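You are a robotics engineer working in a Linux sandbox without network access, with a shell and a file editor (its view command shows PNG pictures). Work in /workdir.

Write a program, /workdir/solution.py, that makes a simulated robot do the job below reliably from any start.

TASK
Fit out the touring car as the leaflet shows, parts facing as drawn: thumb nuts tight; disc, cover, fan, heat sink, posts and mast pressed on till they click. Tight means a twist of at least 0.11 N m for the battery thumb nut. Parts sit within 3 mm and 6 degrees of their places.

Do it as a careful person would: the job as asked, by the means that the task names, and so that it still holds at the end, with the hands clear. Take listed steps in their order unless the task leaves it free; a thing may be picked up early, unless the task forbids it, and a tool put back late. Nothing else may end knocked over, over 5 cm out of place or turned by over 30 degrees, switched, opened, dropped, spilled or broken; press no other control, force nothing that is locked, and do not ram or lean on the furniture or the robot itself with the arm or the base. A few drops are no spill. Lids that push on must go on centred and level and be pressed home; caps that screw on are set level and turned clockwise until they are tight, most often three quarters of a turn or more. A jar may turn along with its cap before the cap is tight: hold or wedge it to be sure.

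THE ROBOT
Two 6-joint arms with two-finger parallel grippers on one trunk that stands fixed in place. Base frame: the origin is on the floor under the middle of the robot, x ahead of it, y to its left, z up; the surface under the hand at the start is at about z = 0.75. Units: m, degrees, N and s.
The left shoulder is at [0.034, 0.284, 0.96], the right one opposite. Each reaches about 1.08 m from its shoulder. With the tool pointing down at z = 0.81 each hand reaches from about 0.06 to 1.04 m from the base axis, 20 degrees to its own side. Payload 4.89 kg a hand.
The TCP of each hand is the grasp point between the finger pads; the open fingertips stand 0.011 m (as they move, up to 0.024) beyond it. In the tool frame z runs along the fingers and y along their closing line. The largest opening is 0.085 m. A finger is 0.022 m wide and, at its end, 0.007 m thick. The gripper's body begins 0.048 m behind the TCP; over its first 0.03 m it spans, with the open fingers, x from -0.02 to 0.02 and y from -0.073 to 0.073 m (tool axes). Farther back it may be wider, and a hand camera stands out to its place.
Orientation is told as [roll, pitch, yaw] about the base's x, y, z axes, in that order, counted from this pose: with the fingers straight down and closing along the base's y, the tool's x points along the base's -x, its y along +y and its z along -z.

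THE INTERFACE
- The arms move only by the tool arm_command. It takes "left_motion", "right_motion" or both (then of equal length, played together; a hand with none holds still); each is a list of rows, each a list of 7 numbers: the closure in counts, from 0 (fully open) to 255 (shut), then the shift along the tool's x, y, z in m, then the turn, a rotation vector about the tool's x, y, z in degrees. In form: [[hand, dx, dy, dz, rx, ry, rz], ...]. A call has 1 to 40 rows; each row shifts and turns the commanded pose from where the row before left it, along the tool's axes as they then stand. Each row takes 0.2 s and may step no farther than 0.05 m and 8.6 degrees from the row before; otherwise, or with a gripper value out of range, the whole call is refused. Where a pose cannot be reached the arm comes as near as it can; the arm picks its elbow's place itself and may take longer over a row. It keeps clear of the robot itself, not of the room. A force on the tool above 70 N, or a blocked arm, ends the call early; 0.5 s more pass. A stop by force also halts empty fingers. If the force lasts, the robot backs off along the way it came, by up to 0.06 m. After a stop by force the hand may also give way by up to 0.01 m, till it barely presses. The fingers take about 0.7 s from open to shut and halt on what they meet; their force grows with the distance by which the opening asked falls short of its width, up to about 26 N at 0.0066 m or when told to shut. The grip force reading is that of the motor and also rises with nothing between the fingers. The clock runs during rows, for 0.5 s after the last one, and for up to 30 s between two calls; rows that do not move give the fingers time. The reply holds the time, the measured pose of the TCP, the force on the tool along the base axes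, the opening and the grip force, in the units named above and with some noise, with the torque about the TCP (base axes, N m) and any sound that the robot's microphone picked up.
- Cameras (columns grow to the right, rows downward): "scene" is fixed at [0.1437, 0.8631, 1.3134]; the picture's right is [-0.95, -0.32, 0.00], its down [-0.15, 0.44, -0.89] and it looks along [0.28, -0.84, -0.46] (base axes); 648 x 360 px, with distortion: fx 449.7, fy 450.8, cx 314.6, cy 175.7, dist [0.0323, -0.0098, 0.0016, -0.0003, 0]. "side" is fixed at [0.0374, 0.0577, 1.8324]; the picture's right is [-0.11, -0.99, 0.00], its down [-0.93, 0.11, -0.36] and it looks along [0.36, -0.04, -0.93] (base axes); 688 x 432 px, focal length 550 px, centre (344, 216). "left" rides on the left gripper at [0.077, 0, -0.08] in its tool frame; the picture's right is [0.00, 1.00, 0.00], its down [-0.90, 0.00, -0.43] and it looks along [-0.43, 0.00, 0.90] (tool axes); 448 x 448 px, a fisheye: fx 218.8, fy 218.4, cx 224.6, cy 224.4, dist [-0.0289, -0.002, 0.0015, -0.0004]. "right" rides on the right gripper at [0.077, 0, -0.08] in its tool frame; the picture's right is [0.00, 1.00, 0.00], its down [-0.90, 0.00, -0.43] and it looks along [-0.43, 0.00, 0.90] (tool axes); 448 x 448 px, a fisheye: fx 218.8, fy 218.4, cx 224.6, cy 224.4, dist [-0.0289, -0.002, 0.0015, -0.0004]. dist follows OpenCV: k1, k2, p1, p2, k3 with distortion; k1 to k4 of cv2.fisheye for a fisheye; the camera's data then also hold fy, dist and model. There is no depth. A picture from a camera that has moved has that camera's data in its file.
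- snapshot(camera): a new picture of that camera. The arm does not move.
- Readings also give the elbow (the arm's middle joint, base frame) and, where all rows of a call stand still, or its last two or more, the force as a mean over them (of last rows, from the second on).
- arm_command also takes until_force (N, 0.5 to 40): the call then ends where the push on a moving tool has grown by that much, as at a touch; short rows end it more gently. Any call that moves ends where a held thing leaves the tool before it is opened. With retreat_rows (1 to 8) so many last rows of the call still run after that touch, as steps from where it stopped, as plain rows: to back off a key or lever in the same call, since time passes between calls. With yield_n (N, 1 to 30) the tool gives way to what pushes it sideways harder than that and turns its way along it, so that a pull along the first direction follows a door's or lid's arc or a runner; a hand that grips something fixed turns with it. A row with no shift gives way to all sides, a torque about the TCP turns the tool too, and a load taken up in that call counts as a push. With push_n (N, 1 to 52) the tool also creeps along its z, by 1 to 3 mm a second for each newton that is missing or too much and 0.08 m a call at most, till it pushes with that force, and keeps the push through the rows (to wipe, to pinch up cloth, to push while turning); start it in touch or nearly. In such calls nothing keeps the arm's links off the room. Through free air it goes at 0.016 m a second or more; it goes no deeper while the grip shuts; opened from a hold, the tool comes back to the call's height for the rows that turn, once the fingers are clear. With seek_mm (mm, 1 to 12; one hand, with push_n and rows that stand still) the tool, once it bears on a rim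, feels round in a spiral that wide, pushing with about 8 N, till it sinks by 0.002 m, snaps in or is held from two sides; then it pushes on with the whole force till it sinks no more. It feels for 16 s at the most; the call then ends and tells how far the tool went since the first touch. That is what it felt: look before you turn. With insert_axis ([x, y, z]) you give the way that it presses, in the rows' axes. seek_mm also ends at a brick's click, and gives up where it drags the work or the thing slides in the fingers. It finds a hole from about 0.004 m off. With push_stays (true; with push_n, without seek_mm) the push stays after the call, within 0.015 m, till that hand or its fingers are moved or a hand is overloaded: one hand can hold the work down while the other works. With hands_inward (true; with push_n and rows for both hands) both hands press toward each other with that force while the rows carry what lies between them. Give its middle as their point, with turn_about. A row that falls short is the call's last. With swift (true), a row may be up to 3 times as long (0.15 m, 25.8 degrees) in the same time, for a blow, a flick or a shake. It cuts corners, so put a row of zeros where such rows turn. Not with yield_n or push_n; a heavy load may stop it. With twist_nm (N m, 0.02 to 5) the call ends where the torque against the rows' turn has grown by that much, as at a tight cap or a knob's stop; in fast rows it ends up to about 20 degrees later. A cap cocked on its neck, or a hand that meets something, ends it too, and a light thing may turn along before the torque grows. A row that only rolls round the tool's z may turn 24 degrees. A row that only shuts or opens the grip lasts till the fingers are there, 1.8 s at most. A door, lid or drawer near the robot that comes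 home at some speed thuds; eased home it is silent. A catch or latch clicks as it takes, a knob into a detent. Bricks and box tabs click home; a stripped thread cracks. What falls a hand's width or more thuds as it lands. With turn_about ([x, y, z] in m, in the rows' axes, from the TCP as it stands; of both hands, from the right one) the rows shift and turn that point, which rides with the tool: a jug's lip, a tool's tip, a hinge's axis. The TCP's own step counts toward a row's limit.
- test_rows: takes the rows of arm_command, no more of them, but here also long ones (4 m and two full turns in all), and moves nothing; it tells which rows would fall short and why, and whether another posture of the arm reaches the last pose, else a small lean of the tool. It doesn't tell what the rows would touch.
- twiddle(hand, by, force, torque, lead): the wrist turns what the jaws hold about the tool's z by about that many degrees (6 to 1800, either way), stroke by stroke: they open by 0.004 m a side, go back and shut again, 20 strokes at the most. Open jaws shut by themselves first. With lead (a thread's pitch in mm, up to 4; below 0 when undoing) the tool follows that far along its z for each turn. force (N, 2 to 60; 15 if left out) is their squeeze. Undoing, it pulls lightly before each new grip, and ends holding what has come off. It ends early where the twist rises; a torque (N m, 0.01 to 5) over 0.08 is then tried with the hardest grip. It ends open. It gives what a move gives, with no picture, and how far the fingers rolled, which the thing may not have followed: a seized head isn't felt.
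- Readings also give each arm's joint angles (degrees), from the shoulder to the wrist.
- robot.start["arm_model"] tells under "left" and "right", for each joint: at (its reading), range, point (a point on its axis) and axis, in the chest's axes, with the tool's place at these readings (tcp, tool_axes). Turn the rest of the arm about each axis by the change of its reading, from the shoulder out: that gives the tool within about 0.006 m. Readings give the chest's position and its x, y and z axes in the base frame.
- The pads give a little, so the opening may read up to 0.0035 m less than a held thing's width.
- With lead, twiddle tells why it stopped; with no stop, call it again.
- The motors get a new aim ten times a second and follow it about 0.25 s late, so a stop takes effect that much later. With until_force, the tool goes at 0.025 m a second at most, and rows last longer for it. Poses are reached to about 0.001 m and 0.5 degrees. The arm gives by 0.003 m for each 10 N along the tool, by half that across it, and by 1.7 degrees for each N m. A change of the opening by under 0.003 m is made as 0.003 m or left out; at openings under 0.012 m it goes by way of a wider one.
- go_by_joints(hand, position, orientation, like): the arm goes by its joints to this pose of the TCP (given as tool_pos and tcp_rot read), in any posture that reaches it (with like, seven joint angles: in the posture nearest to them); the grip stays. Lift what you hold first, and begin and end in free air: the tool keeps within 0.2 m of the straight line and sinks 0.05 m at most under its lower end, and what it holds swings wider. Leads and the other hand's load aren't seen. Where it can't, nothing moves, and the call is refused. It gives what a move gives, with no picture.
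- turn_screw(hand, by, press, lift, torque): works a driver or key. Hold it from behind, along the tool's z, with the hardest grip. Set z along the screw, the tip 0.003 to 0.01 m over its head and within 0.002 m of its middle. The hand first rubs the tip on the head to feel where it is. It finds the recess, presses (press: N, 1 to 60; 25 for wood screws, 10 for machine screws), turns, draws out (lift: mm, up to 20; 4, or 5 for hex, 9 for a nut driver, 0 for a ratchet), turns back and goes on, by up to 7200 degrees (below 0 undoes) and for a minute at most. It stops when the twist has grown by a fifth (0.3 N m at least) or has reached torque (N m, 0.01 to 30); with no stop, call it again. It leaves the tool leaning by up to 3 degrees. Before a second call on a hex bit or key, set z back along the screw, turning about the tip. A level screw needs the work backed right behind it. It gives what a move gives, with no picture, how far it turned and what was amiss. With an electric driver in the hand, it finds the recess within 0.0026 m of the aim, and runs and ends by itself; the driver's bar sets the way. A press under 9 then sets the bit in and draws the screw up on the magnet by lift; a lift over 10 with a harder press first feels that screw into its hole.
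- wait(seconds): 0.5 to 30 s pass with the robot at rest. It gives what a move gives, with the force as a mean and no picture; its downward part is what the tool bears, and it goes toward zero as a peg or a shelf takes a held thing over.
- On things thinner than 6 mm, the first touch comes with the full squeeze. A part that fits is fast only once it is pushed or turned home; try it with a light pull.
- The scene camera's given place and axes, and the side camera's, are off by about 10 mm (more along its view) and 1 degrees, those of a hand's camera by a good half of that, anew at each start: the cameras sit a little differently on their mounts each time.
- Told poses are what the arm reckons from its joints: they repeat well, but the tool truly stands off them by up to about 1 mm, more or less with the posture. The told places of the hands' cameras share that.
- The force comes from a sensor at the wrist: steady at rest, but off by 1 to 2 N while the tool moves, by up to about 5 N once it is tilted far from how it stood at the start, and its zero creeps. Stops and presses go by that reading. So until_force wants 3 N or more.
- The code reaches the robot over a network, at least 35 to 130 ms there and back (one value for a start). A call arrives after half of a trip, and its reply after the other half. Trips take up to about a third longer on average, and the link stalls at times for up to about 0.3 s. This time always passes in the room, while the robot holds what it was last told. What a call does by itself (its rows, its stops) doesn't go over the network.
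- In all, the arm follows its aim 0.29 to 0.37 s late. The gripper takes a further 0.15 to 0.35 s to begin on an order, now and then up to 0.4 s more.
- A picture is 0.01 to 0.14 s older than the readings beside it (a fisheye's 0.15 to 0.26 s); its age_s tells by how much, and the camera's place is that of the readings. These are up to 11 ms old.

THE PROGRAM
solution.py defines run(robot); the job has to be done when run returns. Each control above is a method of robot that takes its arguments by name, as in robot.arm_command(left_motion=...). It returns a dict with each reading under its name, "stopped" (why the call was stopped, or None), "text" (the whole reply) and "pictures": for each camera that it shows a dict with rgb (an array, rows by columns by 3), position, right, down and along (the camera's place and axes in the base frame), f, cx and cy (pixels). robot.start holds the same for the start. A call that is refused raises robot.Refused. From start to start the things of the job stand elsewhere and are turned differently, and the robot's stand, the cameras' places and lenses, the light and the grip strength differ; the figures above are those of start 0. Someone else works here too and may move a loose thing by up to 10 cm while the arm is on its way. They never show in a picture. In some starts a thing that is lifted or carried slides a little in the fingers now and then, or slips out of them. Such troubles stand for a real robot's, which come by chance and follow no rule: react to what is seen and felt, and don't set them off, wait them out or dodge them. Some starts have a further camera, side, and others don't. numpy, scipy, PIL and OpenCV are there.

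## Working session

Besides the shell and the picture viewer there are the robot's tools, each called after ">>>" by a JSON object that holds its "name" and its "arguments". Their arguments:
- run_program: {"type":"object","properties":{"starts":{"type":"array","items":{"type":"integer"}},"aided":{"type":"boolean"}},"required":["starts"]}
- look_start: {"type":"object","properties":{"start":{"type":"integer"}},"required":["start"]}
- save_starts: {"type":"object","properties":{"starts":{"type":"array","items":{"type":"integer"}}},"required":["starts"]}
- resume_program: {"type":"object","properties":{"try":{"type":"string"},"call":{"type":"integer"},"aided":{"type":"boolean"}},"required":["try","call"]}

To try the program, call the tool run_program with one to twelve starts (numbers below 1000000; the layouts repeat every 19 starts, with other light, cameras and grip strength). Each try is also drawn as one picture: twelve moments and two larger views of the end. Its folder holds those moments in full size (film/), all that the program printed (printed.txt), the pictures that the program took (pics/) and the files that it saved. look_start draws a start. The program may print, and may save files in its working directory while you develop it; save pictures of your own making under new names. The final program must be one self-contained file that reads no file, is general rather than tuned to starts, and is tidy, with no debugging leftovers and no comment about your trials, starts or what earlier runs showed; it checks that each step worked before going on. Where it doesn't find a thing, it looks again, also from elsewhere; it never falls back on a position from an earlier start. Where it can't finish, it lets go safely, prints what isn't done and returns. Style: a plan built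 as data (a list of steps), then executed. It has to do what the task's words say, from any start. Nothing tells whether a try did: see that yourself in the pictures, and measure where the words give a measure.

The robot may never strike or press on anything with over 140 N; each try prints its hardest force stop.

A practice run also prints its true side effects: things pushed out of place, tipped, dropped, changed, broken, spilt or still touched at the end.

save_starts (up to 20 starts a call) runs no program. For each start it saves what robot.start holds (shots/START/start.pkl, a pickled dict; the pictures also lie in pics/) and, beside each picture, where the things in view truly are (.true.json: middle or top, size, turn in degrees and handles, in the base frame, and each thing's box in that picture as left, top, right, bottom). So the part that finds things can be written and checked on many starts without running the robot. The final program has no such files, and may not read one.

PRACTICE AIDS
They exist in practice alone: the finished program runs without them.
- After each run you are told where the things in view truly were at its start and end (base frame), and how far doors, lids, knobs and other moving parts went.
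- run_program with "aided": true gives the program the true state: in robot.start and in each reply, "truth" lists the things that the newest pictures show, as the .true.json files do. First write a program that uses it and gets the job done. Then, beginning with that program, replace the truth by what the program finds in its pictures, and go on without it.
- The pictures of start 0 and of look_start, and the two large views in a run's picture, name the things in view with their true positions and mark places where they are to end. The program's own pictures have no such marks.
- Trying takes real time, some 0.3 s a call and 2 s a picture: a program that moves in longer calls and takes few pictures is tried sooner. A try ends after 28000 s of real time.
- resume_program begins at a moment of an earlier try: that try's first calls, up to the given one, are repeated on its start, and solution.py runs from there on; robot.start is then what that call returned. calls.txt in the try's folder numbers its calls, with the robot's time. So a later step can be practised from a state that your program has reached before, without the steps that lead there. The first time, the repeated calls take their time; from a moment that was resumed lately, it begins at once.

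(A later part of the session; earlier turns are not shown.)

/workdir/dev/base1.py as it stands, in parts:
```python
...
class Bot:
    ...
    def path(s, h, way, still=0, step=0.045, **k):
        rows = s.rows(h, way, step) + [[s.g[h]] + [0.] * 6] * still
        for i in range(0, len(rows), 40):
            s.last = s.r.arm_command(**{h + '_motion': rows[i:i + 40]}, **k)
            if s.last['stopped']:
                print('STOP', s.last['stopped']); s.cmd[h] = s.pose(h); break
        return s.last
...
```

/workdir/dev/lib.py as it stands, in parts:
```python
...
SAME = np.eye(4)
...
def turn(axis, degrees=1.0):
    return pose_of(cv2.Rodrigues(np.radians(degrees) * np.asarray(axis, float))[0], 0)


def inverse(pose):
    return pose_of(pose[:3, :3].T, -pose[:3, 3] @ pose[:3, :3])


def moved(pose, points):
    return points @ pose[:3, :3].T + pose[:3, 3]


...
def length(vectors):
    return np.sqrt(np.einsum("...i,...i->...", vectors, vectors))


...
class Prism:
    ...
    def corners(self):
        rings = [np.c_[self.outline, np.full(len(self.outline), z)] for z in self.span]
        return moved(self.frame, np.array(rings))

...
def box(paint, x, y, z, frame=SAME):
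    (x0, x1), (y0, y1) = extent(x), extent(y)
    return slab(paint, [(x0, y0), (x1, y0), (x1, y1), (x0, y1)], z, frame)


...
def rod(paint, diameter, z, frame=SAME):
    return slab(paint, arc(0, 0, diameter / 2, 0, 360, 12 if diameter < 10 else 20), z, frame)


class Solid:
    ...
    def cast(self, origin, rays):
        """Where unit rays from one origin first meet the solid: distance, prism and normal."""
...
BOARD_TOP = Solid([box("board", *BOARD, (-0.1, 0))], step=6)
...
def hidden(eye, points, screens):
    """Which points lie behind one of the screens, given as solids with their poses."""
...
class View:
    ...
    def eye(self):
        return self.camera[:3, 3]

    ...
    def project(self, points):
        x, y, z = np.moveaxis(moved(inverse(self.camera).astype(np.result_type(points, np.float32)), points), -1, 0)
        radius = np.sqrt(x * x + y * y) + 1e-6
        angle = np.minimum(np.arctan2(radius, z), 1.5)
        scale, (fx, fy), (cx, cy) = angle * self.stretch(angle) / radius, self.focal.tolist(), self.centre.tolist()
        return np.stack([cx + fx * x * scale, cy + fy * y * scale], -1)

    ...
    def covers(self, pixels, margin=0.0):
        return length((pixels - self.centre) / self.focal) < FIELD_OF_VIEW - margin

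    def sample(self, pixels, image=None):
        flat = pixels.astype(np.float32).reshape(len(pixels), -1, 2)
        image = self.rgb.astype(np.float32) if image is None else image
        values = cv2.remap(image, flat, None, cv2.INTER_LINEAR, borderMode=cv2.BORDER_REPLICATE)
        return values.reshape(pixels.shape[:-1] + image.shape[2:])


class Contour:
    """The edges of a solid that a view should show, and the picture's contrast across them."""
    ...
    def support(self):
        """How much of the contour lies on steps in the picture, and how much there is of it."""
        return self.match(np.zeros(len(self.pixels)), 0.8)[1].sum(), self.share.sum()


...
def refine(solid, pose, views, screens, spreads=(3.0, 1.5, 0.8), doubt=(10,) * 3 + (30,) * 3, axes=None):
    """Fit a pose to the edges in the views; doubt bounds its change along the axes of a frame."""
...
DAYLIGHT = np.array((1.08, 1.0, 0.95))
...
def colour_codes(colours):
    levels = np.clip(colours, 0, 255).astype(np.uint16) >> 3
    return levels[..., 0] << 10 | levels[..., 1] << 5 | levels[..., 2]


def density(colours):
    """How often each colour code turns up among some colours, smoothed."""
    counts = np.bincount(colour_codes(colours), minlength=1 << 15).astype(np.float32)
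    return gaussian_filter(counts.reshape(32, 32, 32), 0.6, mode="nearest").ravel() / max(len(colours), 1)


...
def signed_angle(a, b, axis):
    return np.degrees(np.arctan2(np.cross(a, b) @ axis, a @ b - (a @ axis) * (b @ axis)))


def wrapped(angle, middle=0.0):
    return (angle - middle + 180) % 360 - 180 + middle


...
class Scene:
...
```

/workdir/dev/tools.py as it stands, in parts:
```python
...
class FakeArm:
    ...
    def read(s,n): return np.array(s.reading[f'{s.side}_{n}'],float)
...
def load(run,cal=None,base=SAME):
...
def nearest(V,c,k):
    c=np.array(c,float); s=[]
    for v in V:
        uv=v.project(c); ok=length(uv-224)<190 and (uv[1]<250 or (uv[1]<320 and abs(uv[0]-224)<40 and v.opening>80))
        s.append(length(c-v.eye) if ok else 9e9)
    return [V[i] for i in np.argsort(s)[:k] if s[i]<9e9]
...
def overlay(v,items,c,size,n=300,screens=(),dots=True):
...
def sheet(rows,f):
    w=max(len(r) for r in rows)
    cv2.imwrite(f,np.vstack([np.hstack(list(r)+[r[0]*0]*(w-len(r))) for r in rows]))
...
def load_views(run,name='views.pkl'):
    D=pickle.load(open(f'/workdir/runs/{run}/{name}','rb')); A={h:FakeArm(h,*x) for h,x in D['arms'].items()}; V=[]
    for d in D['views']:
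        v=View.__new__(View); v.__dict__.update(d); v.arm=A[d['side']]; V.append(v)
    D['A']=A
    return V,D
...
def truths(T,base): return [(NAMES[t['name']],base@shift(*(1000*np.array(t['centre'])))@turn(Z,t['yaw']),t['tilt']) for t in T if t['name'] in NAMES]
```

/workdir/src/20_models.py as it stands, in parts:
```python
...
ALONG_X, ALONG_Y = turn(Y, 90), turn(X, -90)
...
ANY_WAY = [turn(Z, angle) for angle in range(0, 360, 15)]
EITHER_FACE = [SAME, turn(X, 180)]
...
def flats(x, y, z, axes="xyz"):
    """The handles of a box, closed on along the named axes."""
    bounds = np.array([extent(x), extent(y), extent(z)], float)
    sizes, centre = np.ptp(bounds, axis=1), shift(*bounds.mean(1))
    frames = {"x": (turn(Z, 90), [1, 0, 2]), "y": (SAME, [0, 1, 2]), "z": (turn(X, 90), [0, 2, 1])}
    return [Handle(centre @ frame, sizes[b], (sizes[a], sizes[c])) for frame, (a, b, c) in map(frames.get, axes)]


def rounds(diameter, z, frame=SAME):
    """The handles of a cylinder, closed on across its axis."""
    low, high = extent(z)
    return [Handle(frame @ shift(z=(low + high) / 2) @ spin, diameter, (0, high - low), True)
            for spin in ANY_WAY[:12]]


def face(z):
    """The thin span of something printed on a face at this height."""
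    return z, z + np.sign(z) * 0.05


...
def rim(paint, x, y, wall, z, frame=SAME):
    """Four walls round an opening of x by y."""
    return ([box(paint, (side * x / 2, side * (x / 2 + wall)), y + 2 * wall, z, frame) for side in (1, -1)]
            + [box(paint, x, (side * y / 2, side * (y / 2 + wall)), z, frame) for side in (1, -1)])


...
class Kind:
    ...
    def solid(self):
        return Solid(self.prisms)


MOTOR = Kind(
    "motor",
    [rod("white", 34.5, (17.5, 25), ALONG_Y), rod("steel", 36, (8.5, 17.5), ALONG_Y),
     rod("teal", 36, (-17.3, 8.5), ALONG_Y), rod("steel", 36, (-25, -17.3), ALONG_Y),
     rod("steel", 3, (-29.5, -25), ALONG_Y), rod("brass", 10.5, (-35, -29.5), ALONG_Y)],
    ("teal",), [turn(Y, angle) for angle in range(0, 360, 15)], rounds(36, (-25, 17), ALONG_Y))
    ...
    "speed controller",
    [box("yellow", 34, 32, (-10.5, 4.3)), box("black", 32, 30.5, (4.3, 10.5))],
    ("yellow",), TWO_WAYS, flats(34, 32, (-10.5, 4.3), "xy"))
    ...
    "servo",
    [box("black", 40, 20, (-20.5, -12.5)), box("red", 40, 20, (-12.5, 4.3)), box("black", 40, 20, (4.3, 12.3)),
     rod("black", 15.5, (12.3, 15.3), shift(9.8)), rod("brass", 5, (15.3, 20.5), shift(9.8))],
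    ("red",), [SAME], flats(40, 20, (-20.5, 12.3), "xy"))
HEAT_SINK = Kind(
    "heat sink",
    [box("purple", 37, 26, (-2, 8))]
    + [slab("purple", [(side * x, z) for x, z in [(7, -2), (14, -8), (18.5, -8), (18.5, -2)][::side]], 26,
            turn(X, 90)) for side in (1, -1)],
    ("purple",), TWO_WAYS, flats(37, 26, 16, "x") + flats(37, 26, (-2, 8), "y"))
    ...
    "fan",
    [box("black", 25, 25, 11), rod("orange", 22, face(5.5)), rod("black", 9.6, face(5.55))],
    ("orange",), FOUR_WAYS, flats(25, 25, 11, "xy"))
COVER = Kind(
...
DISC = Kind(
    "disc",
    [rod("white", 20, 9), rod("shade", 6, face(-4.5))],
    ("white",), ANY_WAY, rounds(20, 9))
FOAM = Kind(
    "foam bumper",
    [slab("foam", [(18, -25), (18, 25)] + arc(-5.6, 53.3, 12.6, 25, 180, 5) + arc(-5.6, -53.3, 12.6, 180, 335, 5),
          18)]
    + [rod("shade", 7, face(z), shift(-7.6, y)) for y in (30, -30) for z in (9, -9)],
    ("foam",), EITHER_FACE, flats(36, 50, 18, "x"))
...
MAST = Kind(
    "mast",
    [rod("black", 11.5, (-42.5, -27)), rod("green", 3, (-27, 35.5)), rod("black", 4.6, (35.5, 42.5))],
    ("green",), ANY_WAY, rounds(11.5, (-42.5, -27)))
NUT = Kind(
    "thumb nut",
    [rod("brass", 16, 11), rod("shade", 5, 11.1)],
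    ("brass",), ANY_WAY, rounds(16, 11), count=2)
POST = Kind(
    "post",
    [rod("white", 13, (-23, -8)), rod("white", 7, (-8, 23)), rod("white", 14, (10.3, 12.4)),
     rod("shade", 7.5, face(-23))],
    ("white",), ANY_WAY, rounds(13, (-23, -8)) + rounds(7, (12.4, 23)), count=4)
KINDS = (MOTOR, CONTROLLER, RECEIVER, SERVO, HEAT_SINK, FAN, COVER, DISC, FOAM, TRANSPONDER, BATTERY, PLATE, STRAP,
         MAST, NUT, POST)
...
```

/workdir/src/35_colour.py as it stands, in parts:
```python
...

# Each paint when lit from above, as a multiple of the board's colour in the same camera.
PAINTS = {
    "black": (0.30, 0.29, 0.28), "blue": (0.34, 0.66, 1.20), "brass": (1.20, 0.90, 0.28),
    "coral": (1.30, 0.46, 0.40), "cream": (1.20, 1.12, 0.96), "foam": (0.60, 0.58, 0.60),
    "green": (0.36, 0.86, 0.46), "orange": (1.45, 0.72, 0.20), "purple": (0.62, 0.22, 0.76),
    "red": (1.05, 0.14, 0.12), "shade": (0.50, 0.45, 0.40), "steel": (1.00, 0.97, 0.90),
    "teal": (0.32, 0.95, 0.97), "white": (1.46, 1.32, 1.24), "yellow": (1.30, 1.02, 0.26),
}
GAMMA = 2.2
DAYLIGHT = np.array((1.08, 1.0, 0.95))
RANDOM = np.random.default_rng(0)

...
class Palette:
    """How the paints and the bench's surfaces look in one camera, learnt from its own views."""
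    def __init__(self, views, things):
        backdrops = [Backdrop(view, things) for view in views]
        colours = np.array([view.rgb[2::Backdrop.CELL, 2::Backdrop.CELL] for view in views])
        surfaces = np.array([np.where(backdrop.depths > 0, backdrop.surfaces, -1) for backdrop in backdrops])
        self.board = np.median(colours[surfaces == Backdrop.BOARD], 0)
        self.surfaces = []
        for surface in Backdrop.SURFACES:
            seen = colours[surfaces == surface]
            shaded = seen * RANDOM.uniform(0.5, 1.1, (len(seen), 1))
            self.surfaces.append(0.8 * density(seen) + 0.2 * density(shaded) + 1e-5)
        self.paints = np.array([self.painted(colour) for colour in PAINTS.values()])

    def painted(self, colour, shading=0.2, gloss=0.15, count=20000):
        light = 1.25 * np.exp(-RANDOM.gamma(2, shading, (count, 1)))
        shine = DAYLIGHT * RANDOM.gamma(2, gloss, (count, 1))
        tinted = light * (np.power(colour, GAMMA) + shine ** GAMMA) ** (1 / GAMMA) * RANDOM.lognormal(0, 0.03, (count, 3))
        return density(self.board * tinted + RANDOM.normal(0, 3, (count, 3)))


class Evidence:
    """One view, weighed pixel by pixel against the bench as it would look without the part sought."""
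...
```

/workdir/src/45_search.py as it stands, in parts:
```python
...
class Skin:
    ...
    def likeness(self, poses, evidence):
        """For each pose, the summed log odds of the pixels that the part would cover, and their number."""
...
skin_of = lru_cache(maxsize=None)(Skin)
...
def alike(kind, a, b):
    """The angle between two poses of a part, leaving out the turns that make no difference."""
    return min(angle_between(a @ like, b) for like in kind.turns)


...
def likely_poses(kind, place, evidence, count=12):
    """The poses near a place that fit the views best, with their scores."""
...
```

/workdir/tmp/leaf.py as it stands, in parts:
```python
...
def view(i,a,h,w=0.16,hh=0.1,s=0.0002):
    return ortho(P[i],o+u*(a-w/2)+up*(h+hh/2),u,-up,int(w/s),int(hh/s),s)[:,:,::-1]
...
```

View /workdir/tmp/o.png

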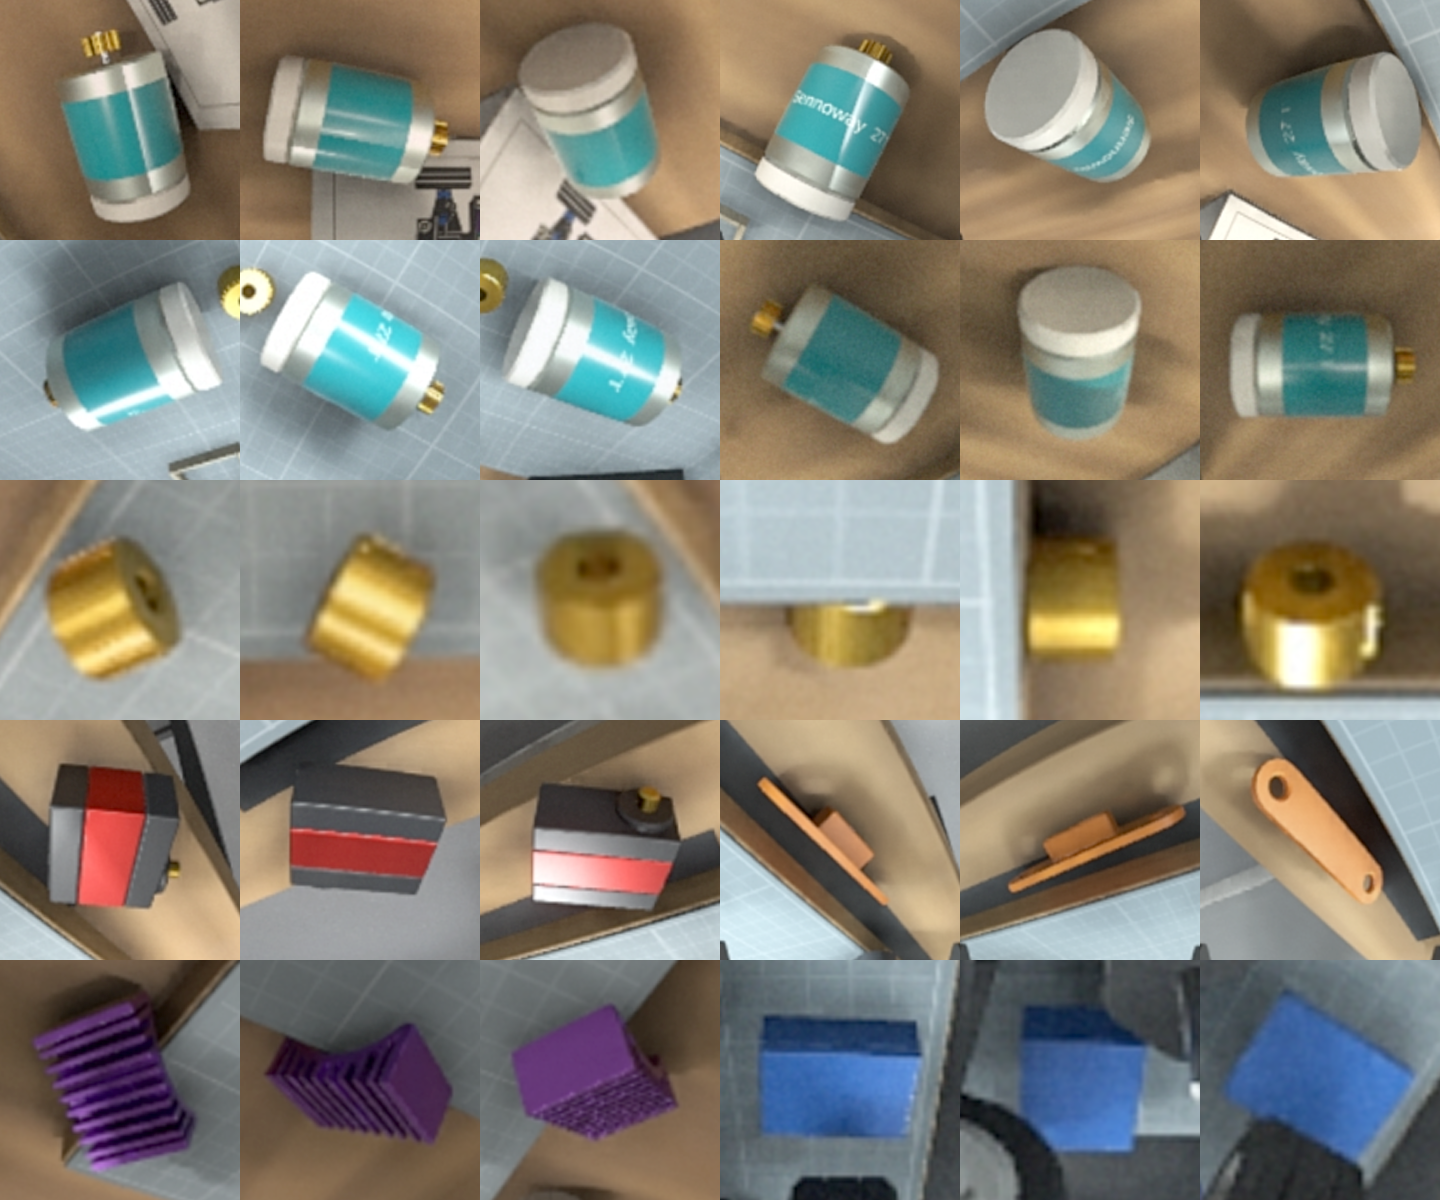

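```bash
cd /workdir && python3 - <<'E'
p='/workdir/src/20_models.py'; s=open(p).read()
s=s.replace('''[rod("white", 34.5, (17.5, 25), ALONG_Y)''','''[rod("ivory", 34.5, (17.5, 25), ALONG_Y)''')
s=s.replace('''box("black", 32, 30.5, (4.3, 10.5))],''','''box("slate", 32, 30.5, (4.3, 7.5))]
    + rim("slate", 26.4, 26.4, 2.4, (7.5, 10.5)),''')
s=s.replace('''box("red", 40, 20, (-12.5, 4.3))''','''box("ruby", 40, 20, (-12.5, 4.3))''').replace('''    ("red",), [SAME], flats(40''','''    ("ruby",), [SAME], flats(40''')
s=s.replace('''rod("orange", 22, face(5.5)), rod("black", 9.6, face(5.55))],
    ("orange",), FOUR''','''rod("amber", 22, face(5.5)), rod("rust", 22, face(-5.5)), rod("black", 9.6, 11.2)],
    ("amber", "rust"), FOUR''')
s=s.replace('''rod("green", 3, (-27, 35.5))''','''rod("lime", 3, (-27, 35.5))''').replace('''    ("green",), ANY_WAY, rounds(11.5''','''    ("lime",), ANY_WAY, rounds(11.5''')
s=s.replace('''rod("shade", 5, 11.1)],
    ("brass",), ANY_WAY,''','''rod("shade", 5, 11.1)],
    ("brass",), [spin @ flip for spin in ANY_WAY for flip in EITHER_FACE],''')
open(p,'w').write(s)
p='/workdir/src/35_colour.py'; s=open(p).read()
i=s.index('PAINTS = {'); j=s.index('GAMMA')
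s=s[:i]+'''PAINTS = {
    "amber": (1.20, 0.55, 0.15, 0.3, 0.15), "black": (0.30, 0.29, 0.28, 0.2, 0.15), "blue": (0.34, 0.66, 1.20, 0.2, 0.15), "brass": (1.20, 0.90, 0.28, 0.2, 0.15),
    "coral": (1.30, 0.46, 0.40, 0.2, 0.15), "cream": (1.20, 1.12, 0.96, 0.2, 0.15), "foam": (0.60, 0.58, 0.60, 0.2, 0.15),
    "green": (0.36, 0.86, 0.46, 0.2, 0.15), "orange": (1.45, 0.72, 0.20, 0.2, 0.15), "purple": (0.62, 0.22, 0.76, 0.3, 0.1),
    "red": (1.05, 0.14, 0.12, 0.2, 0.15), "shade": (0.50, 0.45, 0.40, 0.3, 0.15), "steel": (1.00, 0.97, 0.90, 0.2, 0.15),
    "teal": (0.32, 0.95, 0.97, 0.2, 0.15), "white": (1.46, 1.32, 1.24, 0.2, 0.15), "yellow": (1.30, 1.02, 0.26, 0.2, 0.15),
    "ivory": (1.3, 1.2, 1.1, 0.2, 0.15), "slate": (0.28, 0.29, 0.30, 0.2, 0.15), "ruby": (0.9, 0.14, 0.12, 0.3, 0.15), "rust": (0.5, 0.3, 0.2, 0.3, 0.15),
    "lime": (0.3, 0.75, 0.4, 0.2, 0.15),
}
'''+s[j:]
s=s.replace("self.painted(colour) for colour in PAINTS.values()","self.painted(*paint) for paint in PAINTS.values()")
s=s.replace("def painted(self, colour, shading=0.2, gloss=0.15, count=20000):","def painted(self, red, green, blue, shading, gloss, count=20000):").replace("np.power(colour, GAMMA)","np.power((red, green, blue), GAMMA)").replace("RANDOM.normal(0, 3, (count, 3))","RANDOM.normal(0, 4, (count, 3))")
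open(p,'w').write(s)
E
cat >> src/45_search.py <<'E'


@dataclass
class Fit:
    """A pose with what speaks for it: the log odds of its colours and the edges found, and their counts."""
    pose: np.ndarray
    odds: float
    pixels: float
    found: float
    edges: float

    @property
    def score(self):
        return self.odds / 25 + 2.5 * self.found - 1.15 * self.edges


def polish(kind, pose, evidence, things, spreads=(2.5, 1.3, 0.8), **bounds):
    """Lay a pose on the edges in the views, and judge it."""
    def screens(view):
        return things + [view.hand]

    views = [witness.view for witness in evidence]
    pose = refine(kind.solid, pose, views, screens, spreads, **bounds)
    (odds,), (pixels,) = skin_of(kind, 1200).likeness(pose[None], evidence)
    found, edges = np.sum([Contour(view, kind.solid, pose, screens(view), 2).support() for view in views], 0)
    return Fit(pose, odds, pixels, found, edges)


def locate(kind, place, evidence, things):
    """The fits of a part near a place, the best first."""
    poses = []
    for pose in likely_poses(kind, place, evidence, 16)[0]:
        if all(alike(kind, pose, other) > 12 or length((pose - other)[:3, 3]) > 3 for other in poses):
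            poses.append(pose)
    return sorted((polish(kind, pose, evidence, things) for pose in poses[:5]), key=lambda fit: -fit.score)
E
cat > tmp/loc.py <<'E'
from tools import *
def palettes(r,A):
    f=f'tmp/pal{r}.pkl'
    if not os.path.exists(f):
        V,D=load_views(f'008_start{r}'); sc=Scene([],D['leaflet'])
        pickle.dump({h:Palette([v for v in V if v.arm is a],sc.things()) for h,a in D['A'].items()},open(f,'wb'))
    for h,p in pickle.load(open(f,'rb')).items():
        p.paints=np.array([p.painted(*x) for x in PAINTS.values()])
        if h in A: A[h].palette=p
def centre(k,P): return moved(P,(k.solid.corners.min(0)+k.solid.corners.max(0))/2)
def errs(k,pose,T):
    c=[(length(centre(k,pose)-P[:3,3]),P,tl) for kk,P,tl in T if kk is k]
    tilt=np.degrees(np.arccos(np.clip(pose[2,2],-1,1)))
    if k is MAST: return length(pose[:3,3]-(-355,108,42.5)),tilt
    d,P,tl=min(c,key=lambda x:x[0])
    if k is POST and d>15: return 0,0
    a=alike(k,pose,P@turn(Z,180)) if tl<1 else abs(tilt-tl)
    if k is MOTOR: a=abs(wrapped(signed_angle(pose[:3,1],-P[:3,1],Z),0)) if tl<90 else 0; a=min(a,180-a)
    if k in(NUT,FOAM) and tl>=1: a=min(a,abs(180-tilt-tl))
    if k in(NUT,DISC,POST) and tl<1: a=min(tilt,180-tilt) if k is NUT else tilt
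    return d,a
def cases(r,only=None):
    V,D=load_views(f'010_start{r}'); palettes(r,D['A']); sc=Scene([],D['leaflet'])
    for i in range(0,len(V),3):
        W=V[i:i+3]; k=KINDS[W[0].tag[0]]
        if only and k not in only: continue
        if r==5 and k is HEAT_SINK: continue
        yield i,k,W,truths(D['truth'],W[0].arm.base),sc.things()
if __name__=='__main__':
  only=[globals()[a] for a in sys.argv[1:] if not a.isdigit()]
  for r in [int(a) for a in sys.argv[1:] if a.isdigit()]:
    out=[];res={}; t=time.time()
    for i,k,W,T,things in cases(r,only):
        E=[Evidence(v,things) for v in W]
        F=locate(k,W[0].tag[1]+RANDOM.normal(0,2,3),E,things); f=F[0]; d,a=errs(k,f.pose,T)
        rival=[g.score for g in F if alike(k,g.pose,f.pose)>20]
        res[i]=(f.pose,d,a)
        out.append(f'{k.name[:4]} {f.odds/f.pixels:.1f}/{f.found/f.edges:.2f}'+(f' m{f.score-rival[0]:.0f}' if rival and f.score-rival[0]<15 else '')+(f' !!d{d:.1f} a{a:.0f}' if d>1.8 or a>3.5 else ''))
    print(r,f'{time.time()-t:.0f}s',', '.join(out),flush=True)
    if not only: pickle.dump(res,open(f'tmp/loc{r}.pkl','wb'))
E
cat > all2 <<'E'
#!/bin/bash
# all2 script "args a" "args b" common...
s=$1; a=$2; b=$3; shift 3
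./py $s $a "$@" > tmp/a.txt 2>&1 & sleep 1; ./py $s $b "$@" > tmp/b.txt 2>&1; wait; cat tmp/a.txt tmp/b.txt
E
chmod +x all2; ./all2 tmp/loc.py "1 3 5 7 9" "12 14 16 17 18"
```

```text
1 17s post 0.4/0.24, fan 0.4/0.55, post 2.3/0.65, cove 2.9/0.74, spee 0.4/0.56, disc 2.0/0.69, serv 2.1/0.68, rece 2.5/0.76, foam 0.8/0.68, post 2.3/0.56, bump 2.2/0.81, thum 1.3/0.67, post 2.1/0.61, stra 2.5/0.82, thum 2.0/0.82, batt 1.9/0.58, tran 2.2/0.59, mast 2.4/0.74, heat 2.7/0.52, moto 2.1/0.69
3 10s post 2.3/0.68, post 2.0/0.58, disc 1.9/0.60, fan 0.4/0.60, post 1.7/0.61, foam -0.7/0.14 !!d64.4 a45, spee 2.3/0.61, cove 2.5/0.80, serv 0.5/0.48 !!d2.1 a0, bump 2.8/0.75, rece 1.1/0.65, post 2.2/0.77
5 14s post 2.0/0.62, serv 1.5/0.62, cove 2.9/0.74, fan 2.0/0.74, disc 1.8/0.84, post 1.7/0.61, post 1.6/0.70, rece 2.4/0.76, foam 0.9/0.26 !!d6.4 a4, post 2.0/0.63, bump 2.7/0.71, spee 1.4/0.62, stra 1.0/0.82, thum 1.8/0.70, tran 1.7/0.50, moto 2.3/0.62, thum 0.9/0.29 m13 !!d3.8 a49, mast 2.1/0.77, batt 2.3/0.52
7 14s cove 2.9/0.75, rece 2.6/0.78, post 2.3/0.61, fan 2.0/0.68 !!d1.9 a1, serv 0.3/0.49 !!d1.8 a0, post 2.2/0.62, post 2.2/0.76, post 1.7/0.55, disc 2.2/0.77 !!d1.8 a2, foam 1.4/0.74, bump 1.9/0.73, spee 1.8/0.56, moto 2.1/0.62, thum 1.6/0.77, thum 1.9/0.76, heat 1.6/0.54, mast 2.0/0.71, batt 2.1/0.53, stra 2.3/0.75, tran 1.1/0.58
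9 14s cove 3.0/0.67, post 2.5/0.60, disc 2.5/0.80, serv 0.5/0.55, post 1.8/0.56, foam 1.0/0.78, spee 1.1/0.56, fan 2.5/0.71, rece 2.4/0.89, post 2.3/0.68, post 1.9/0.71, bump 2.5/0.79, thum 1.5/0.79, stra 0.7/0.80, tran 1.9/0.55, thum 0.7/0.68, moto 1.2/0.66, batt 2.6/0.58, mast 2.5/0.76, heat 2.6/0.57
12 18s post 2.4/0.68, cove 3.0/0.73, post 2.4/0.58, serv 1.2/0.48, disc 2.0/0.81, fan 0.8/0.55, spee 2.3/0.61, post 2.1/0.61, post 2.3/0.69, rece 2.1/0.86, foam 1.0/0.69, bump 2.5/0.66, thum 2.4/0.79, stra 1.3/0.82, tran 2.3/0.61 !!d0.6 a4, thum 2.3/0.72, moto 2.0/0.71, heat 1.5/0.62, mast 2.2/0.81, batt 2.2/0.51
14 14s spee 2.0/0.53, serv 2.3/0.66, fan 0.8/0.62, post 2.5/0.65, post 2.1/0.55, post 1.8/0.57, post 2.3/0.66, cove 2.8/0.72, foam 0.6/0.65, disc 2.3/0.81, rece 2.4/0.77, bump 2.2/0.74, stra 2.4/0.72, thum 2.3/0.71, moto 1.9/0.63, mast 2.1/0.76, batt 2.4/0.54, tran 1.4/0.52, thum 1.5/0.35 m1 !!d3.1 a48, heat 2.5/0.54
16 14s serv 2.2/0.67, post 2.3/0.67, post 1.8/0.71, disc 2.0/0.85, post 2.3/0.75, rece 1.8/0.79, cove 2.8/0.74, foam -0.4/0.18 !!d66.6 a105, fan 2.2/0.71, post 2.2/0.70, spee 1.1/0.63, bump 2.1/0.74, stra 1.4/0.75, thum 2.2/0.75, tran 2.3/0.61, moto 1.8/0.60, heat 2.7/0.49, mast 2.4/0.71, thum 1.5/0.61, batt 2.1/0.49 !!d1.9 a2
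17 15s post 2.6/0.67, serv 1.5/0.50, post 2.6/0.75, post 0.9/0.25, disc 2.6/0.74, post 2.4/0.65, cove 2.7/0.75, foam 0.8/0.82, rece 1.6/0.86, spee 1.7/0.65, fan 2.0/0.71, bump 2.4/0.78, tran 2.4/0.61, thum 2.2/0.78, thum 0.6/0.50, stra 2.3/0.79, heat 2.3/0.67, mast 2.2/0.73, batt 2.2/0.50, moto 1.7/0.67
18 15s post 2.6/0.70, post 2.7/0.76, disc 1.7/0.70 m9, post 1.6/0.55, post 2.3/0.78, rece 2.6/0.78, cove 2.8/0.67, foam 1.5/0.74, fan 2.1/0.71, spee 2.4/0.57, bump 2.1/0.71, serv 1.0/0.44 !!d1.6 a5, stra 2.7/0.79, thum 1.9/0.76, batt 1.9/0.56, moto 1.2/0.60, thum 1.2/0.72, heat 2.7/0.62, mast 1.9/0.77, tran 1.6/0.56
```

```bash
cd /workdir && cat > tmp/samples.py <<'E'
from loc import *
from collections import defaultdict
S=defaultdict(list)
for r in (1,3,5,7,9,12,14,16,17,18):
    res=pickle.load(open(f'tmp/loc{r}.pkl','rb')); V8,D8=load_views(f'008_start{r}')
    for i,k,W,T,things in cases(r):
        P,d,a=res[i]
        if d>2.2 or a>5:
            c=[(length(P[:3,3]-Q[:3,3]),Q,tl) for kk,Q,tl in T if kk is k]; _,Q,tl=min(c,key=lambda x:x[0])
            if tl>1 or k is not FOAM: continue
            P=Q@turn(Z,180)
        if k is POST and (r,i) in ((1,0),(17,9)): continue
        arm=W[0].arm; U=[v for v in nearest([v for v in V8 if v.arm.side==arm.side],P[:3,3],3) if length(v.eye-P[:3,3])<300]
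        for v in W+U:
            uv=np.round(v.project(P[:3,3])); h=int(k.solid.radius*260/length(v.eye-P[:3,3]))+2
            px=uv+np.stack(np.meshgrid(np.arange(-h,h+1),np.arange(-h,h+1)),-1).reshape(-1,2)
            rays=v.rays(px); d,j,n=k.solid.cast(moved(inverse(P),v.eye),rays@P[:3,:3])
            ok=np.isfinite(d); ok[ok]=~hidden(v.eye,v.eye+rays[ok]*d[ok,None],[v.hand,(BOARD_TOP,SAME)]+things); ok&=v.covers(px,.05)
            for paint in set(k.solid.paints):
                m=(ok&(k.solid.paints[j]==paint)).reshape(2*h+1,-1).astype(np.uint8)
                if paint not in('lime','shade','amber','rust'): m=cv2.erode(m,np.ones((3,3)))
                m=np.flatnonzero(m)
                if len(m)>5: S[paint].append((arm.palette.board,v.sample(px[RANDOM.choice(m,min(len(m),120))])))
pickle.dump(dict(S),open('tmp/samples.pkl','wb'))
E
./py tmp/samples.py
cat > tmp/fitpaint.py <<'E'
from tools import *
from scipy.optimize import minimize
S=pickle.load(open('tmp/samples.pkl','rb')); rng=np.random.default_rng(1); N=8000
g1,g2,n1,n2=rng.gamma(2,1,(N,1)),rng.gamma(2,1,(N,1)),rng.normal(0,1,(N,3)),rng.normal(0,4,(N,3))
def model(p,board):
    light=1.25*np.exp(-g1*p[3]); shine=DAYLIGHT*g2*p[4]
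    return board*light*(np.power(p[:3],GAMMA)+shine**GAMMA)**(1/GAMMA)*np.exp(.03*n1)+n2
def dens(c):
    # soft histogram so that the objective is smooth
    return density(c)
for name in sorted(S)[int(sys.argv[1])::2]:
    G={}
    for b,c in S[name]: G.setdefault(int(b.mean()>172),[]).append((b,c))
    sets=[]
    for L in G.values():
        B=np.mean([b for b,_ in L],0); cs=np.vstack([np.where(c>=253,np.maximum(c,c*B/b),np.minimum(c*B/b,255)) for b,c in L]); sets.append((B,colour_codes(cs)))
    n=sum(len(c) for _,c in sets)
    f=lambda q: -sum(np.log(dens(model(np.exp(q),B))[c]+1e-4).sum() for B,c in sets)/n
    q=np.log(PAINTS[name]); f0=f(q)
    for _ in range(2):
        R=minimize(f,q,method='Nelder-Mead',options=dict(maxfev=160,initial_simplex=q+np.vstack([np.zeros(5),.25*np.eye(5)]))); q=R.x
    print(f'    "{name}": ({", ".join("%.2f"%x for x in np.exp(q))}),  # {n} {f0:.2f}->{R.fun:.2f}',flush=True)
E
./all2 tmp/fitpaint.py 0 1 | sort | tee tmp/paints.txt
```

```text
    "amber": (1.18, 0.59, 0.22, 0.43, 0.17),  # 6154 6.82->6.54
    "black": (0.31, 0.29, 0.28, 0.28, 0.17),  # 24877 5.18->5.08
    "blue": (0.42, 0.74, 1.30, 0.23, 0.11),  # 6960 6.19->6.07
    "brass": (1.63, 1.18, 0.35, 0.45, 0.18),  # 14692 7.20->6.78
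    "coral": (1.38, 0.39, 0.31, 0.33, 0.17),  # 5770 7.05->6.60
    "cream": (1.23, 1.11, 0.93, 0.31, 0.32),  # 6213 6.31->5.95
    "foam": (0.69, 0.66, 0.68, 0.19, 0.06),  # 6360 4.90->4.74
    "green": (0.31, 0.81, 0.43, 0.10, 0.20),  # 6120 6.20->5.92
    "ivory": (1.23, 1.09, 0.97, 0.27, 0.48),  # 5546 5.91->5.41
    "lime": (0.47, 0.93, 0.55, 0.29, 0.16),  # 5425 6.51->6.17
    "orange": (1.59, 0.82, 0.31, 0.17, 0.19),  # 6720 6.96->6.57
    "purple": (0.60, 0.24, 0.73, 0.42, 0.07),  # 5640 6.15->6.02
    "red": (1.50, 0.27, 0.23, 0.29, 0.09),  # 6360 7.03->6.19
    "ruby": (1.29, 0.15, 0.08, 0.54, 0.21),  # 5247 6.76->6.42
    "rust": (0.24, 0.19, 0.17, 0.71, 0.04),  # 446 6.06->3.92
    "shade": (0.39, 0.33, 0.30, 0.63, 0.32),  # 18343 7.31->7.05
    "slate": (0.26, 0.29, 0.29, 0.31, 0.14),  # 6627 5.23->5.07
    "steel": (0.96, 0.94, 0.84, 0.28, 0.38),  # 5997 6.36->6.03
    "teal": (0.35, 1.03, 1.04, 0.26, 0.19),  # 12240 6.73->6.66
    "white": (1.56, 1.42, 1.32, 0.21, 0.25),  # 44826 5.32->5.21
    "yellow": (1.47, 1.15, 0.17, 0.42, 0.17),  # 5543 7.40->6.72
```

```bash
cd /workdir && python3 - <<'E'
p='/workdir/src/35_colour.py'; s=open(p).read()
i=s.index('# Each paint'); j=s.index('GAMMA')
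s=s[:i]+'''# Each paint's red, green and blue as multiples of the board's in the same camera, how deeply it
# falls into shade, and its gloss.
PAINTS = {
    "amber": (1.18, 0.59, 0.22, 0.43, 0.17), "black": (0.30, 0.29, 0.28, 0.29, 0.16),
    "blue": (0.42, 0.74, 1.30, 0.23, 0.11), "brass": (1.63, 1.18, 0.35, 0.45, 0.18),
    "coral": (1.38, 0.39, 0.31, 0.33, 0.17), "cream": (1.23, 1.11, 0.93, 0.31, 0.32),
    "foam": (0.69, 0.66, 0.68, 0.19, 0.06), "green": (0.38, 0.88, 0.48, 0.22, 0.19),
    "ivory": (1.23, 1.09, 0.97, 0.27, 0.48), "orange": (1.59, 0.82, 0.31, 0.17, 0.19),
    "purple": (0.60, 0.24, 0.73, 0.42, 0.07), "red": (1.50, 0.27, 0.23, 0.29, 0.09),
    "ruby": (1.29, 0.15, 0.08, 0.54, 0.21), "shade": (0.39, 0.33, 0.30, 0.63, 0.32),
    "steel": (0.96, 0.94, 0.84, 0.28, 0.38), "teal": (0.35, 1.03, 1.04, 0.26, 0.19),
    "white": (1.56, 1.42, 1.32, 0.21, 0.25), "yellow": (1.47, 1.15, 0.17, 0.42, 0.17),
}
'''+s[j:]
open(p,'w').write(s)
p='/workdir/src/20_models.py'; s=open(p).read()
s=s.replace('"slate"','"black"').replace('"lime"','"green"').replace(' rod("rust", 22, face(-5.5)), rod("black", 9.6, 11.2)',' rod("black", 9.6, face(5.55))').replace('("amber", "rust")','("amber",)')
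open(p,'w').write(s)
E
./all2 tmp/loc.py "1 3 5 7 9" "12 14 16 17 18"; ./all2 tmp/find.py "0 12 1 2 7 3" "5 9 14 16 17 18"
```

```text
1 14s post 0.4/0.24, fan 0.9/0.58, post 2.3/0.64, cove 2.9/0.74, spee 0.9/0.59, disc 1.8/0.69, serv 2.1/0.68, rece 2.5/0.76, foam 0.8/0.22 !!d4.8 a14, post 2.3/0.59, bump 2.4/0.81, thum 2.0/0.67, post 2.1/0.58, stra 2.4/0.82, thum 2.5/0.82, batt 2.1/0.58, tran 2.4/0.60, mast 2.5/0.74, heat 2.7/0.52, moto 2.3/0.70
3 6s post 2.3/0.70, post 1.9/0.56, disc 1.9/0.62, fan 0.9/0.59, post 1.7/0.62, foam -0.0/0.17 !!d69.4 a48, spee 2.5/0.61, cove 2.6/0.79, serv 0.8/0.48, bump 2.5/0.75, rece 1.9/0.65, post 2.2/0.77
5 10s post 1.9/0.59, serv 2.1/0.62, cove 2.9/0.74, fan 2.1/0.73, disc 1.7/0.79 !!d0.4 a5, post 1.6/0.61, post 1.5/0.74, rece 2.5/0.76, foam 1.2/0.14 !!d23.8 a42, post 1.9/0.65, bump 2.5/0.71, spee 1.5/0.62, stra 2.7/0.82, thum 1.8/0.70, tran 2.5/0.51, moto 2.4/0.63, thum 1.5/0.37 m6 !!d2.2 a70, mast 2.2/0.77, batt 2.4/0.52
7 11s cove 2.9/0.75, rece 2.6/0.78, post 2.2/0.63, fan 2.1/0.68 !!d1.9 a1, serv 0.5/0.49 !!d1.8 a0, post 2.1/0.65, post 2.0/0.75, post 1.5/0.58, disc 2.1/0.79 !!d1.8 a2, foam 1.8/0.42 !!d4.3 a1, bump 2.0/0.73, spee 2.0/0.56, moto 1.9/0.62, thum 2.4/0.77, thum 2.0/0.76, heat 1.7/0.54, mast 2.3/0.71, batt 2.1/0.54, stra 2.1/0.75, tran 2.2/0.58
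9 10s cove 2.9/0.67, post 2.4/0.60, disc 2.5/0.79, serv 0.8/0.55, post 1.7/0.56, foam 1.1/0.78, spee 1.9/0.56, fan 2.6/0.69, rece 2.5/0.89, post 2.2/0.68, post 1.8/0.70, bump 2.5/0.79, thum 2.1/0.79, stra 2.2/0.80, tran 2.4/0.55, thum 0.8/0.67, moto 1.8/0.65, batt 2.6/0.58, mast 2.5/0.76, heat 2.7/0.57
12 14s post 2.2/0.68, cove 3.0/0.73, post 2.3/0.61, serv 2.0/0.48, disc 1.9/0.81, fan 1.1/0.56, spee 2.4/0.61, post 1.9/0.61, post 2.1/0.68, rece 2.3/0.86, foam 1.1/0.69, bump 2.6/0.66, thum 2.4/0.79, stra 2.1/0.81, tran 2.6/0.61 !!d0.6 a4, thum 2.5/0.75, moto 2.2/0.70, heat 1.2/0.62, mast 2.2/0.81, batt 2.5/0.62
14 10s spee 2.2/0.55 !!d1.5 a4, serv 2.2/0.66, fan 1.3/0.61, post 2.4/0.66, post 2.0/0.54, post 1.6/0.57, post 2.2/0.66, cove 2.5/0.72, foam 0.6/0.65, disc 2.2/0.80 m14, rece 2.5/0.77, bump 2.2/0.74, stra 2.1/0.72, thum 2.4/0.70, moto 2.2/0.63, mast 2.1/0.76, batt 2.4/0.53, tran 2.0/0.52, thum 2.2/0.74, heat 2.3/0.54
16 11s serv 2.2/0.67, post 2.3/0.68, post 1.9/0.70, disc 2.0/0.85, post 2.2/0.75, rece 2.1/0.79, cove 2.9/0.74, foam 1.1/0.76, fan 2.2/0.71, post 2.3/0.70, spee 2.1/0.63, bump 2.3/0.74 m14, stra 2.3/0.75, thum 2.3/0.75, tran 2.4/0.61, moto 2.0/0.60, heat 2.6/0.48, mast 2.5/0.72, thum 2.5/0.61, batt 2.4/0.41
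17 11s post 2.6/0.67, serv 1.7/0.50, post 2.5/0.75, post 0.9/0.24, disc 2.5/0.74, post 2.3/0.63, cove 2.6/0.75, foam 0.8/0.82, rece 1.9/0.86, spee 1.9/0.65, fan 2.0/0.71, bump 2.5/0.78, tran 2.4/0.61, thum 2.5/0.78, thum 1.0/0.50, stra 1.7/0.79, heat 2.1/0.67, mast 2.4/0.73, batt 2.4/0.50, moto 2.0/0.67
18 10s post 2.5/0.70, post 2.6/0.75, disc 1.7/0.70, post 1.5/0.56, post 2.2/0.78, rece 2.7/0.78, cove 2.9/0.68, foam 1.7/0.74, fan 2.2/0.71, spee 2.5/0.57, bump 1.9/0.70, serv 1.2/0.45 !!d1.7 a6, stra 2.7/0.79, thum 2.5/0.77, batt 2.0/0.55, moto 1.8/0.60, thum 1.8/0.72, heat 2.6/0.62, mast 2.2/0.78, tran 2.5/0.56
0 23s moto2.4 !!d4 a2 t2/0 spee2.0 !!d2 a90 t2/0 rece2.3 serv0.7 heat1.9 fan1.3 cove2.0 disc1.8 !!d125 a82 t82/0 foam1.1 !!d8 a23 t23/0 tran2.0 batt2.3 bump2.4 !!d3 a14 t14/0 stra2.3 mast1.4t0 thum1.7 thum1.5 !!d4 a81 t99/0 post2.1t86 post2.2 post2.0t87 post1.8t89
12 22s moto2.1 spee1.7 rece2.0 serv0.8 heat1.5 fan0.4 !!d610 a1 t89/90 cove1.7 disc1.9 !!d3 a13 t12/0 foam0.8 tran1.5 !!d494 a172 t172/0 batt2.5 bump2.2 stra2.2 !!d11 a6 t6/0 mast1.4t0 thum1.8 !!d3 a90 t90/0 thum1.5 post2.1 post2.0t88 post2.1t88 post2.0t87
1 22s moto2.3 spee0.7 !!d5 a11 t10/0 rece2.3 serv2.2 heat2.4 fan0.6 !!d766 a78 t168/90 cove2.6 disc1.6 !!d2 a11 t11/0 foam0.9 tran2.0 batt1.3 bump2.3 stra2.2 !!d2 a10 t10/0 mast1.6t0 thum1.4 !!d2 a10 t8/0 thum1.4 post2.2t88 post2.2t86 post2.2t87 post1.8t49
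2 22s moto2.3 spee0.7 rece2.0 serv1.7 heat1.7 fan2.0 cove2.4 disc2.2 foam1.1 !!d3 a8 t8/0 tran1.8 batt1.7 !!d3 a4 t4/0 bump2.3 stra2.2 mast1.3t1 thum1.6 !!d2 a15 t15/0 thum1.0 !!d3 a90 t90/0 post2.2t87 post2.2 post2.1t87 post2.3t58
7 22s moto1.7 spee1.5 !!d3 a6 t6/0 rece2.2 serv0.7 heat2.2 !!d4 a7 t7/0 fan1.7 cove1.8 !!d3 a8 t19/27 disc1.8 !!d3 a10 t10/0 foam1.5 !!d9 a30 t30/0 tran2.0 batt2.1 !!d3 a1 t1/0 bump1.8 stra2.0 mast1.2t0 thum1.6 !!d4 a90 t90/0 thum1.3 post2.1t86 post1.7 post1.7t92 post1.4t91
3 21s moto2.1 !!d2 a8 t157/0 spee1.7 rece1.2 !!d4 a11 t169/180 serv0.8 heat1.5 !!d3 a7 t4/0 fan1.0 cove1.9 !!d6 a18 t18/0 disc1.9 foam1.2 !!d4 a0 t50/42 tran0.3 !!d45 a63 t153/90 batt1.9 !!d14 a6 t3/0 bump2.1 stra2.1 mast0.2t67 thum1.2 !!d4 a89 t89/0 thum0.4 !!d7 a55 t126/0 post2.2t88 post1.7t63 post2.0t90 post2.0
5 23s moto2.4 spee1.1 rece2.4 serv1.4 heat1.7 fan1.8 cove2.7 disc2.1 foam1.2 tran2.1 batt2.1 bump2.3 stra2.3 mast1.4t1 thum1.6 thum1.6 !!d4 a61 t119/0 post2.5t92 post2.1t88 post1.5t1 post1.3
9 21s moto1.9 spee1.6 !!d3 a10 t100/90 rece2.0 serv0.7 !!d3 a1 t1/0 heat1.8 !!d4 a9 t9/0 fan2.1 cove2.7 disc2.1 foam1.7 !!d5 a0 t89/90 tran2.0 batt2.1 bump2.4 stra2.5 mast1.5t1 thum1.7 !!d3 a9 t9/0 thum1.6 !!d5 a66 t66/0 post2.3t88 post2.1t59 post2.0t88 post1.4
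14 21s moto2.2 spee1.3 !!d2 a88 t7/0 rece2.0 serv1.9 heat2.1 fan0.9 cove2.2 disc2.0 !!d3 a170 t10/180 foam1.1 tran1.8 batt2.1 !!d3 a2 t2/0 bump2.2 stra2.4 mast1.2t0 thum1.7 !!d3 a9 t9/0 thum1.5 !!d4 a90 t90/0 post2.2t89 post2.2t87 post2.1t90 post1.4
16 20s moto2.0 spee1.2 !!d3 a8 t98/90 rece1.7 serv1.2 heat2.2 fan1.7 cove1.9 disc1.9 foam1.0 tran1.8 batt2.5 bump2.1 !!d3 a14 t14/0 stra2.5 !!d2 a11 t11/0 mast1.4t0 thum1.7 thum1.6 !!d3 a88 t92/0 post2.2t93 post1.7 post1.9t89 post2.0t89
17 22s moto2.1 !!d3 a4 t168/0 spee1.8 !!d5 a13 t12/0 rece1.9 serv1.1 heat2.1 fan1.5 cove2.5 disc2.3 foam0.8 tran1.7 !!d576 a157 t154/0 batt2.2 bump2.3 stra2.3 mast1.5t1 thum1.6 thum1.0 !!d2 a9 t99/90 post2.3 post2.1t87 post1.9t90 post2.3t90
18 22s moto2.0 spee1.9 rece2.5 serv1.2 !!d540 a44 t134/90 heat1.8 fan1.7 cove2.6 disc1.2 !!d3 a18 t103/85 foam1.5 !!d10 a41 t41/0 tran2.0 batt1.8 bump2.1 stra2.5 mast1.5t1 thum1.6 !!d3 a82 t98/0 thum1.5 !!d4 a50 t50/0 post2.2t88 post2.0t61 post2.1t88 post1.2
```

```bash
cd /workdir && cat > tmp/t.py <<'E'
from loc import *
rows=[]
for r in (3,5,1):
  for i,k,W,T,things in cases(r,[FOAM]):
    row=[]
    for v in W:
        e=Evidence(v,things); o=np.log(np.minimum(.12+e.palette.paints[list(PAINTS).index('foam')][e.codes]/e.usual,20))
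        row.append(overlay(v,[],v.tag[1],190,230))
        rgb=v.rgb; v.rgb=np.uint8(np.clip(np.dstack([-o*100,o*80,e.depths<60])*(1,1,200),0,255)); row.append(overlay(v,[],v.tag[1],190,230)); v.rgb=rgb
    rows.append(row); print(W[0].arm.palette.board,[v.sample(v.project(v.tag[1])[None])[0]/v.arm.palette.board for v in W])
sheet(rows,'tmp/o.png')
E
./py tmp/t.py
```

```text
[131. 156. 161.] [array([0.31, 0.3 , 0.32]), array([0.63, 0.62, 0.65]), array([0.32, 0.31, 0.33])]
[155. 170. 175.] [array([0.7 , 0.68, 0.7 ]), array([0.69, 0.67, 0.7 ]), array([0.69, 0.66, 0.68])]
[140. 152. 159.] [array([0.68, 0.66, 0.67]), array([0.67, 0.64, 0.66]), array([0.67, 0.66, 0.66])]
```

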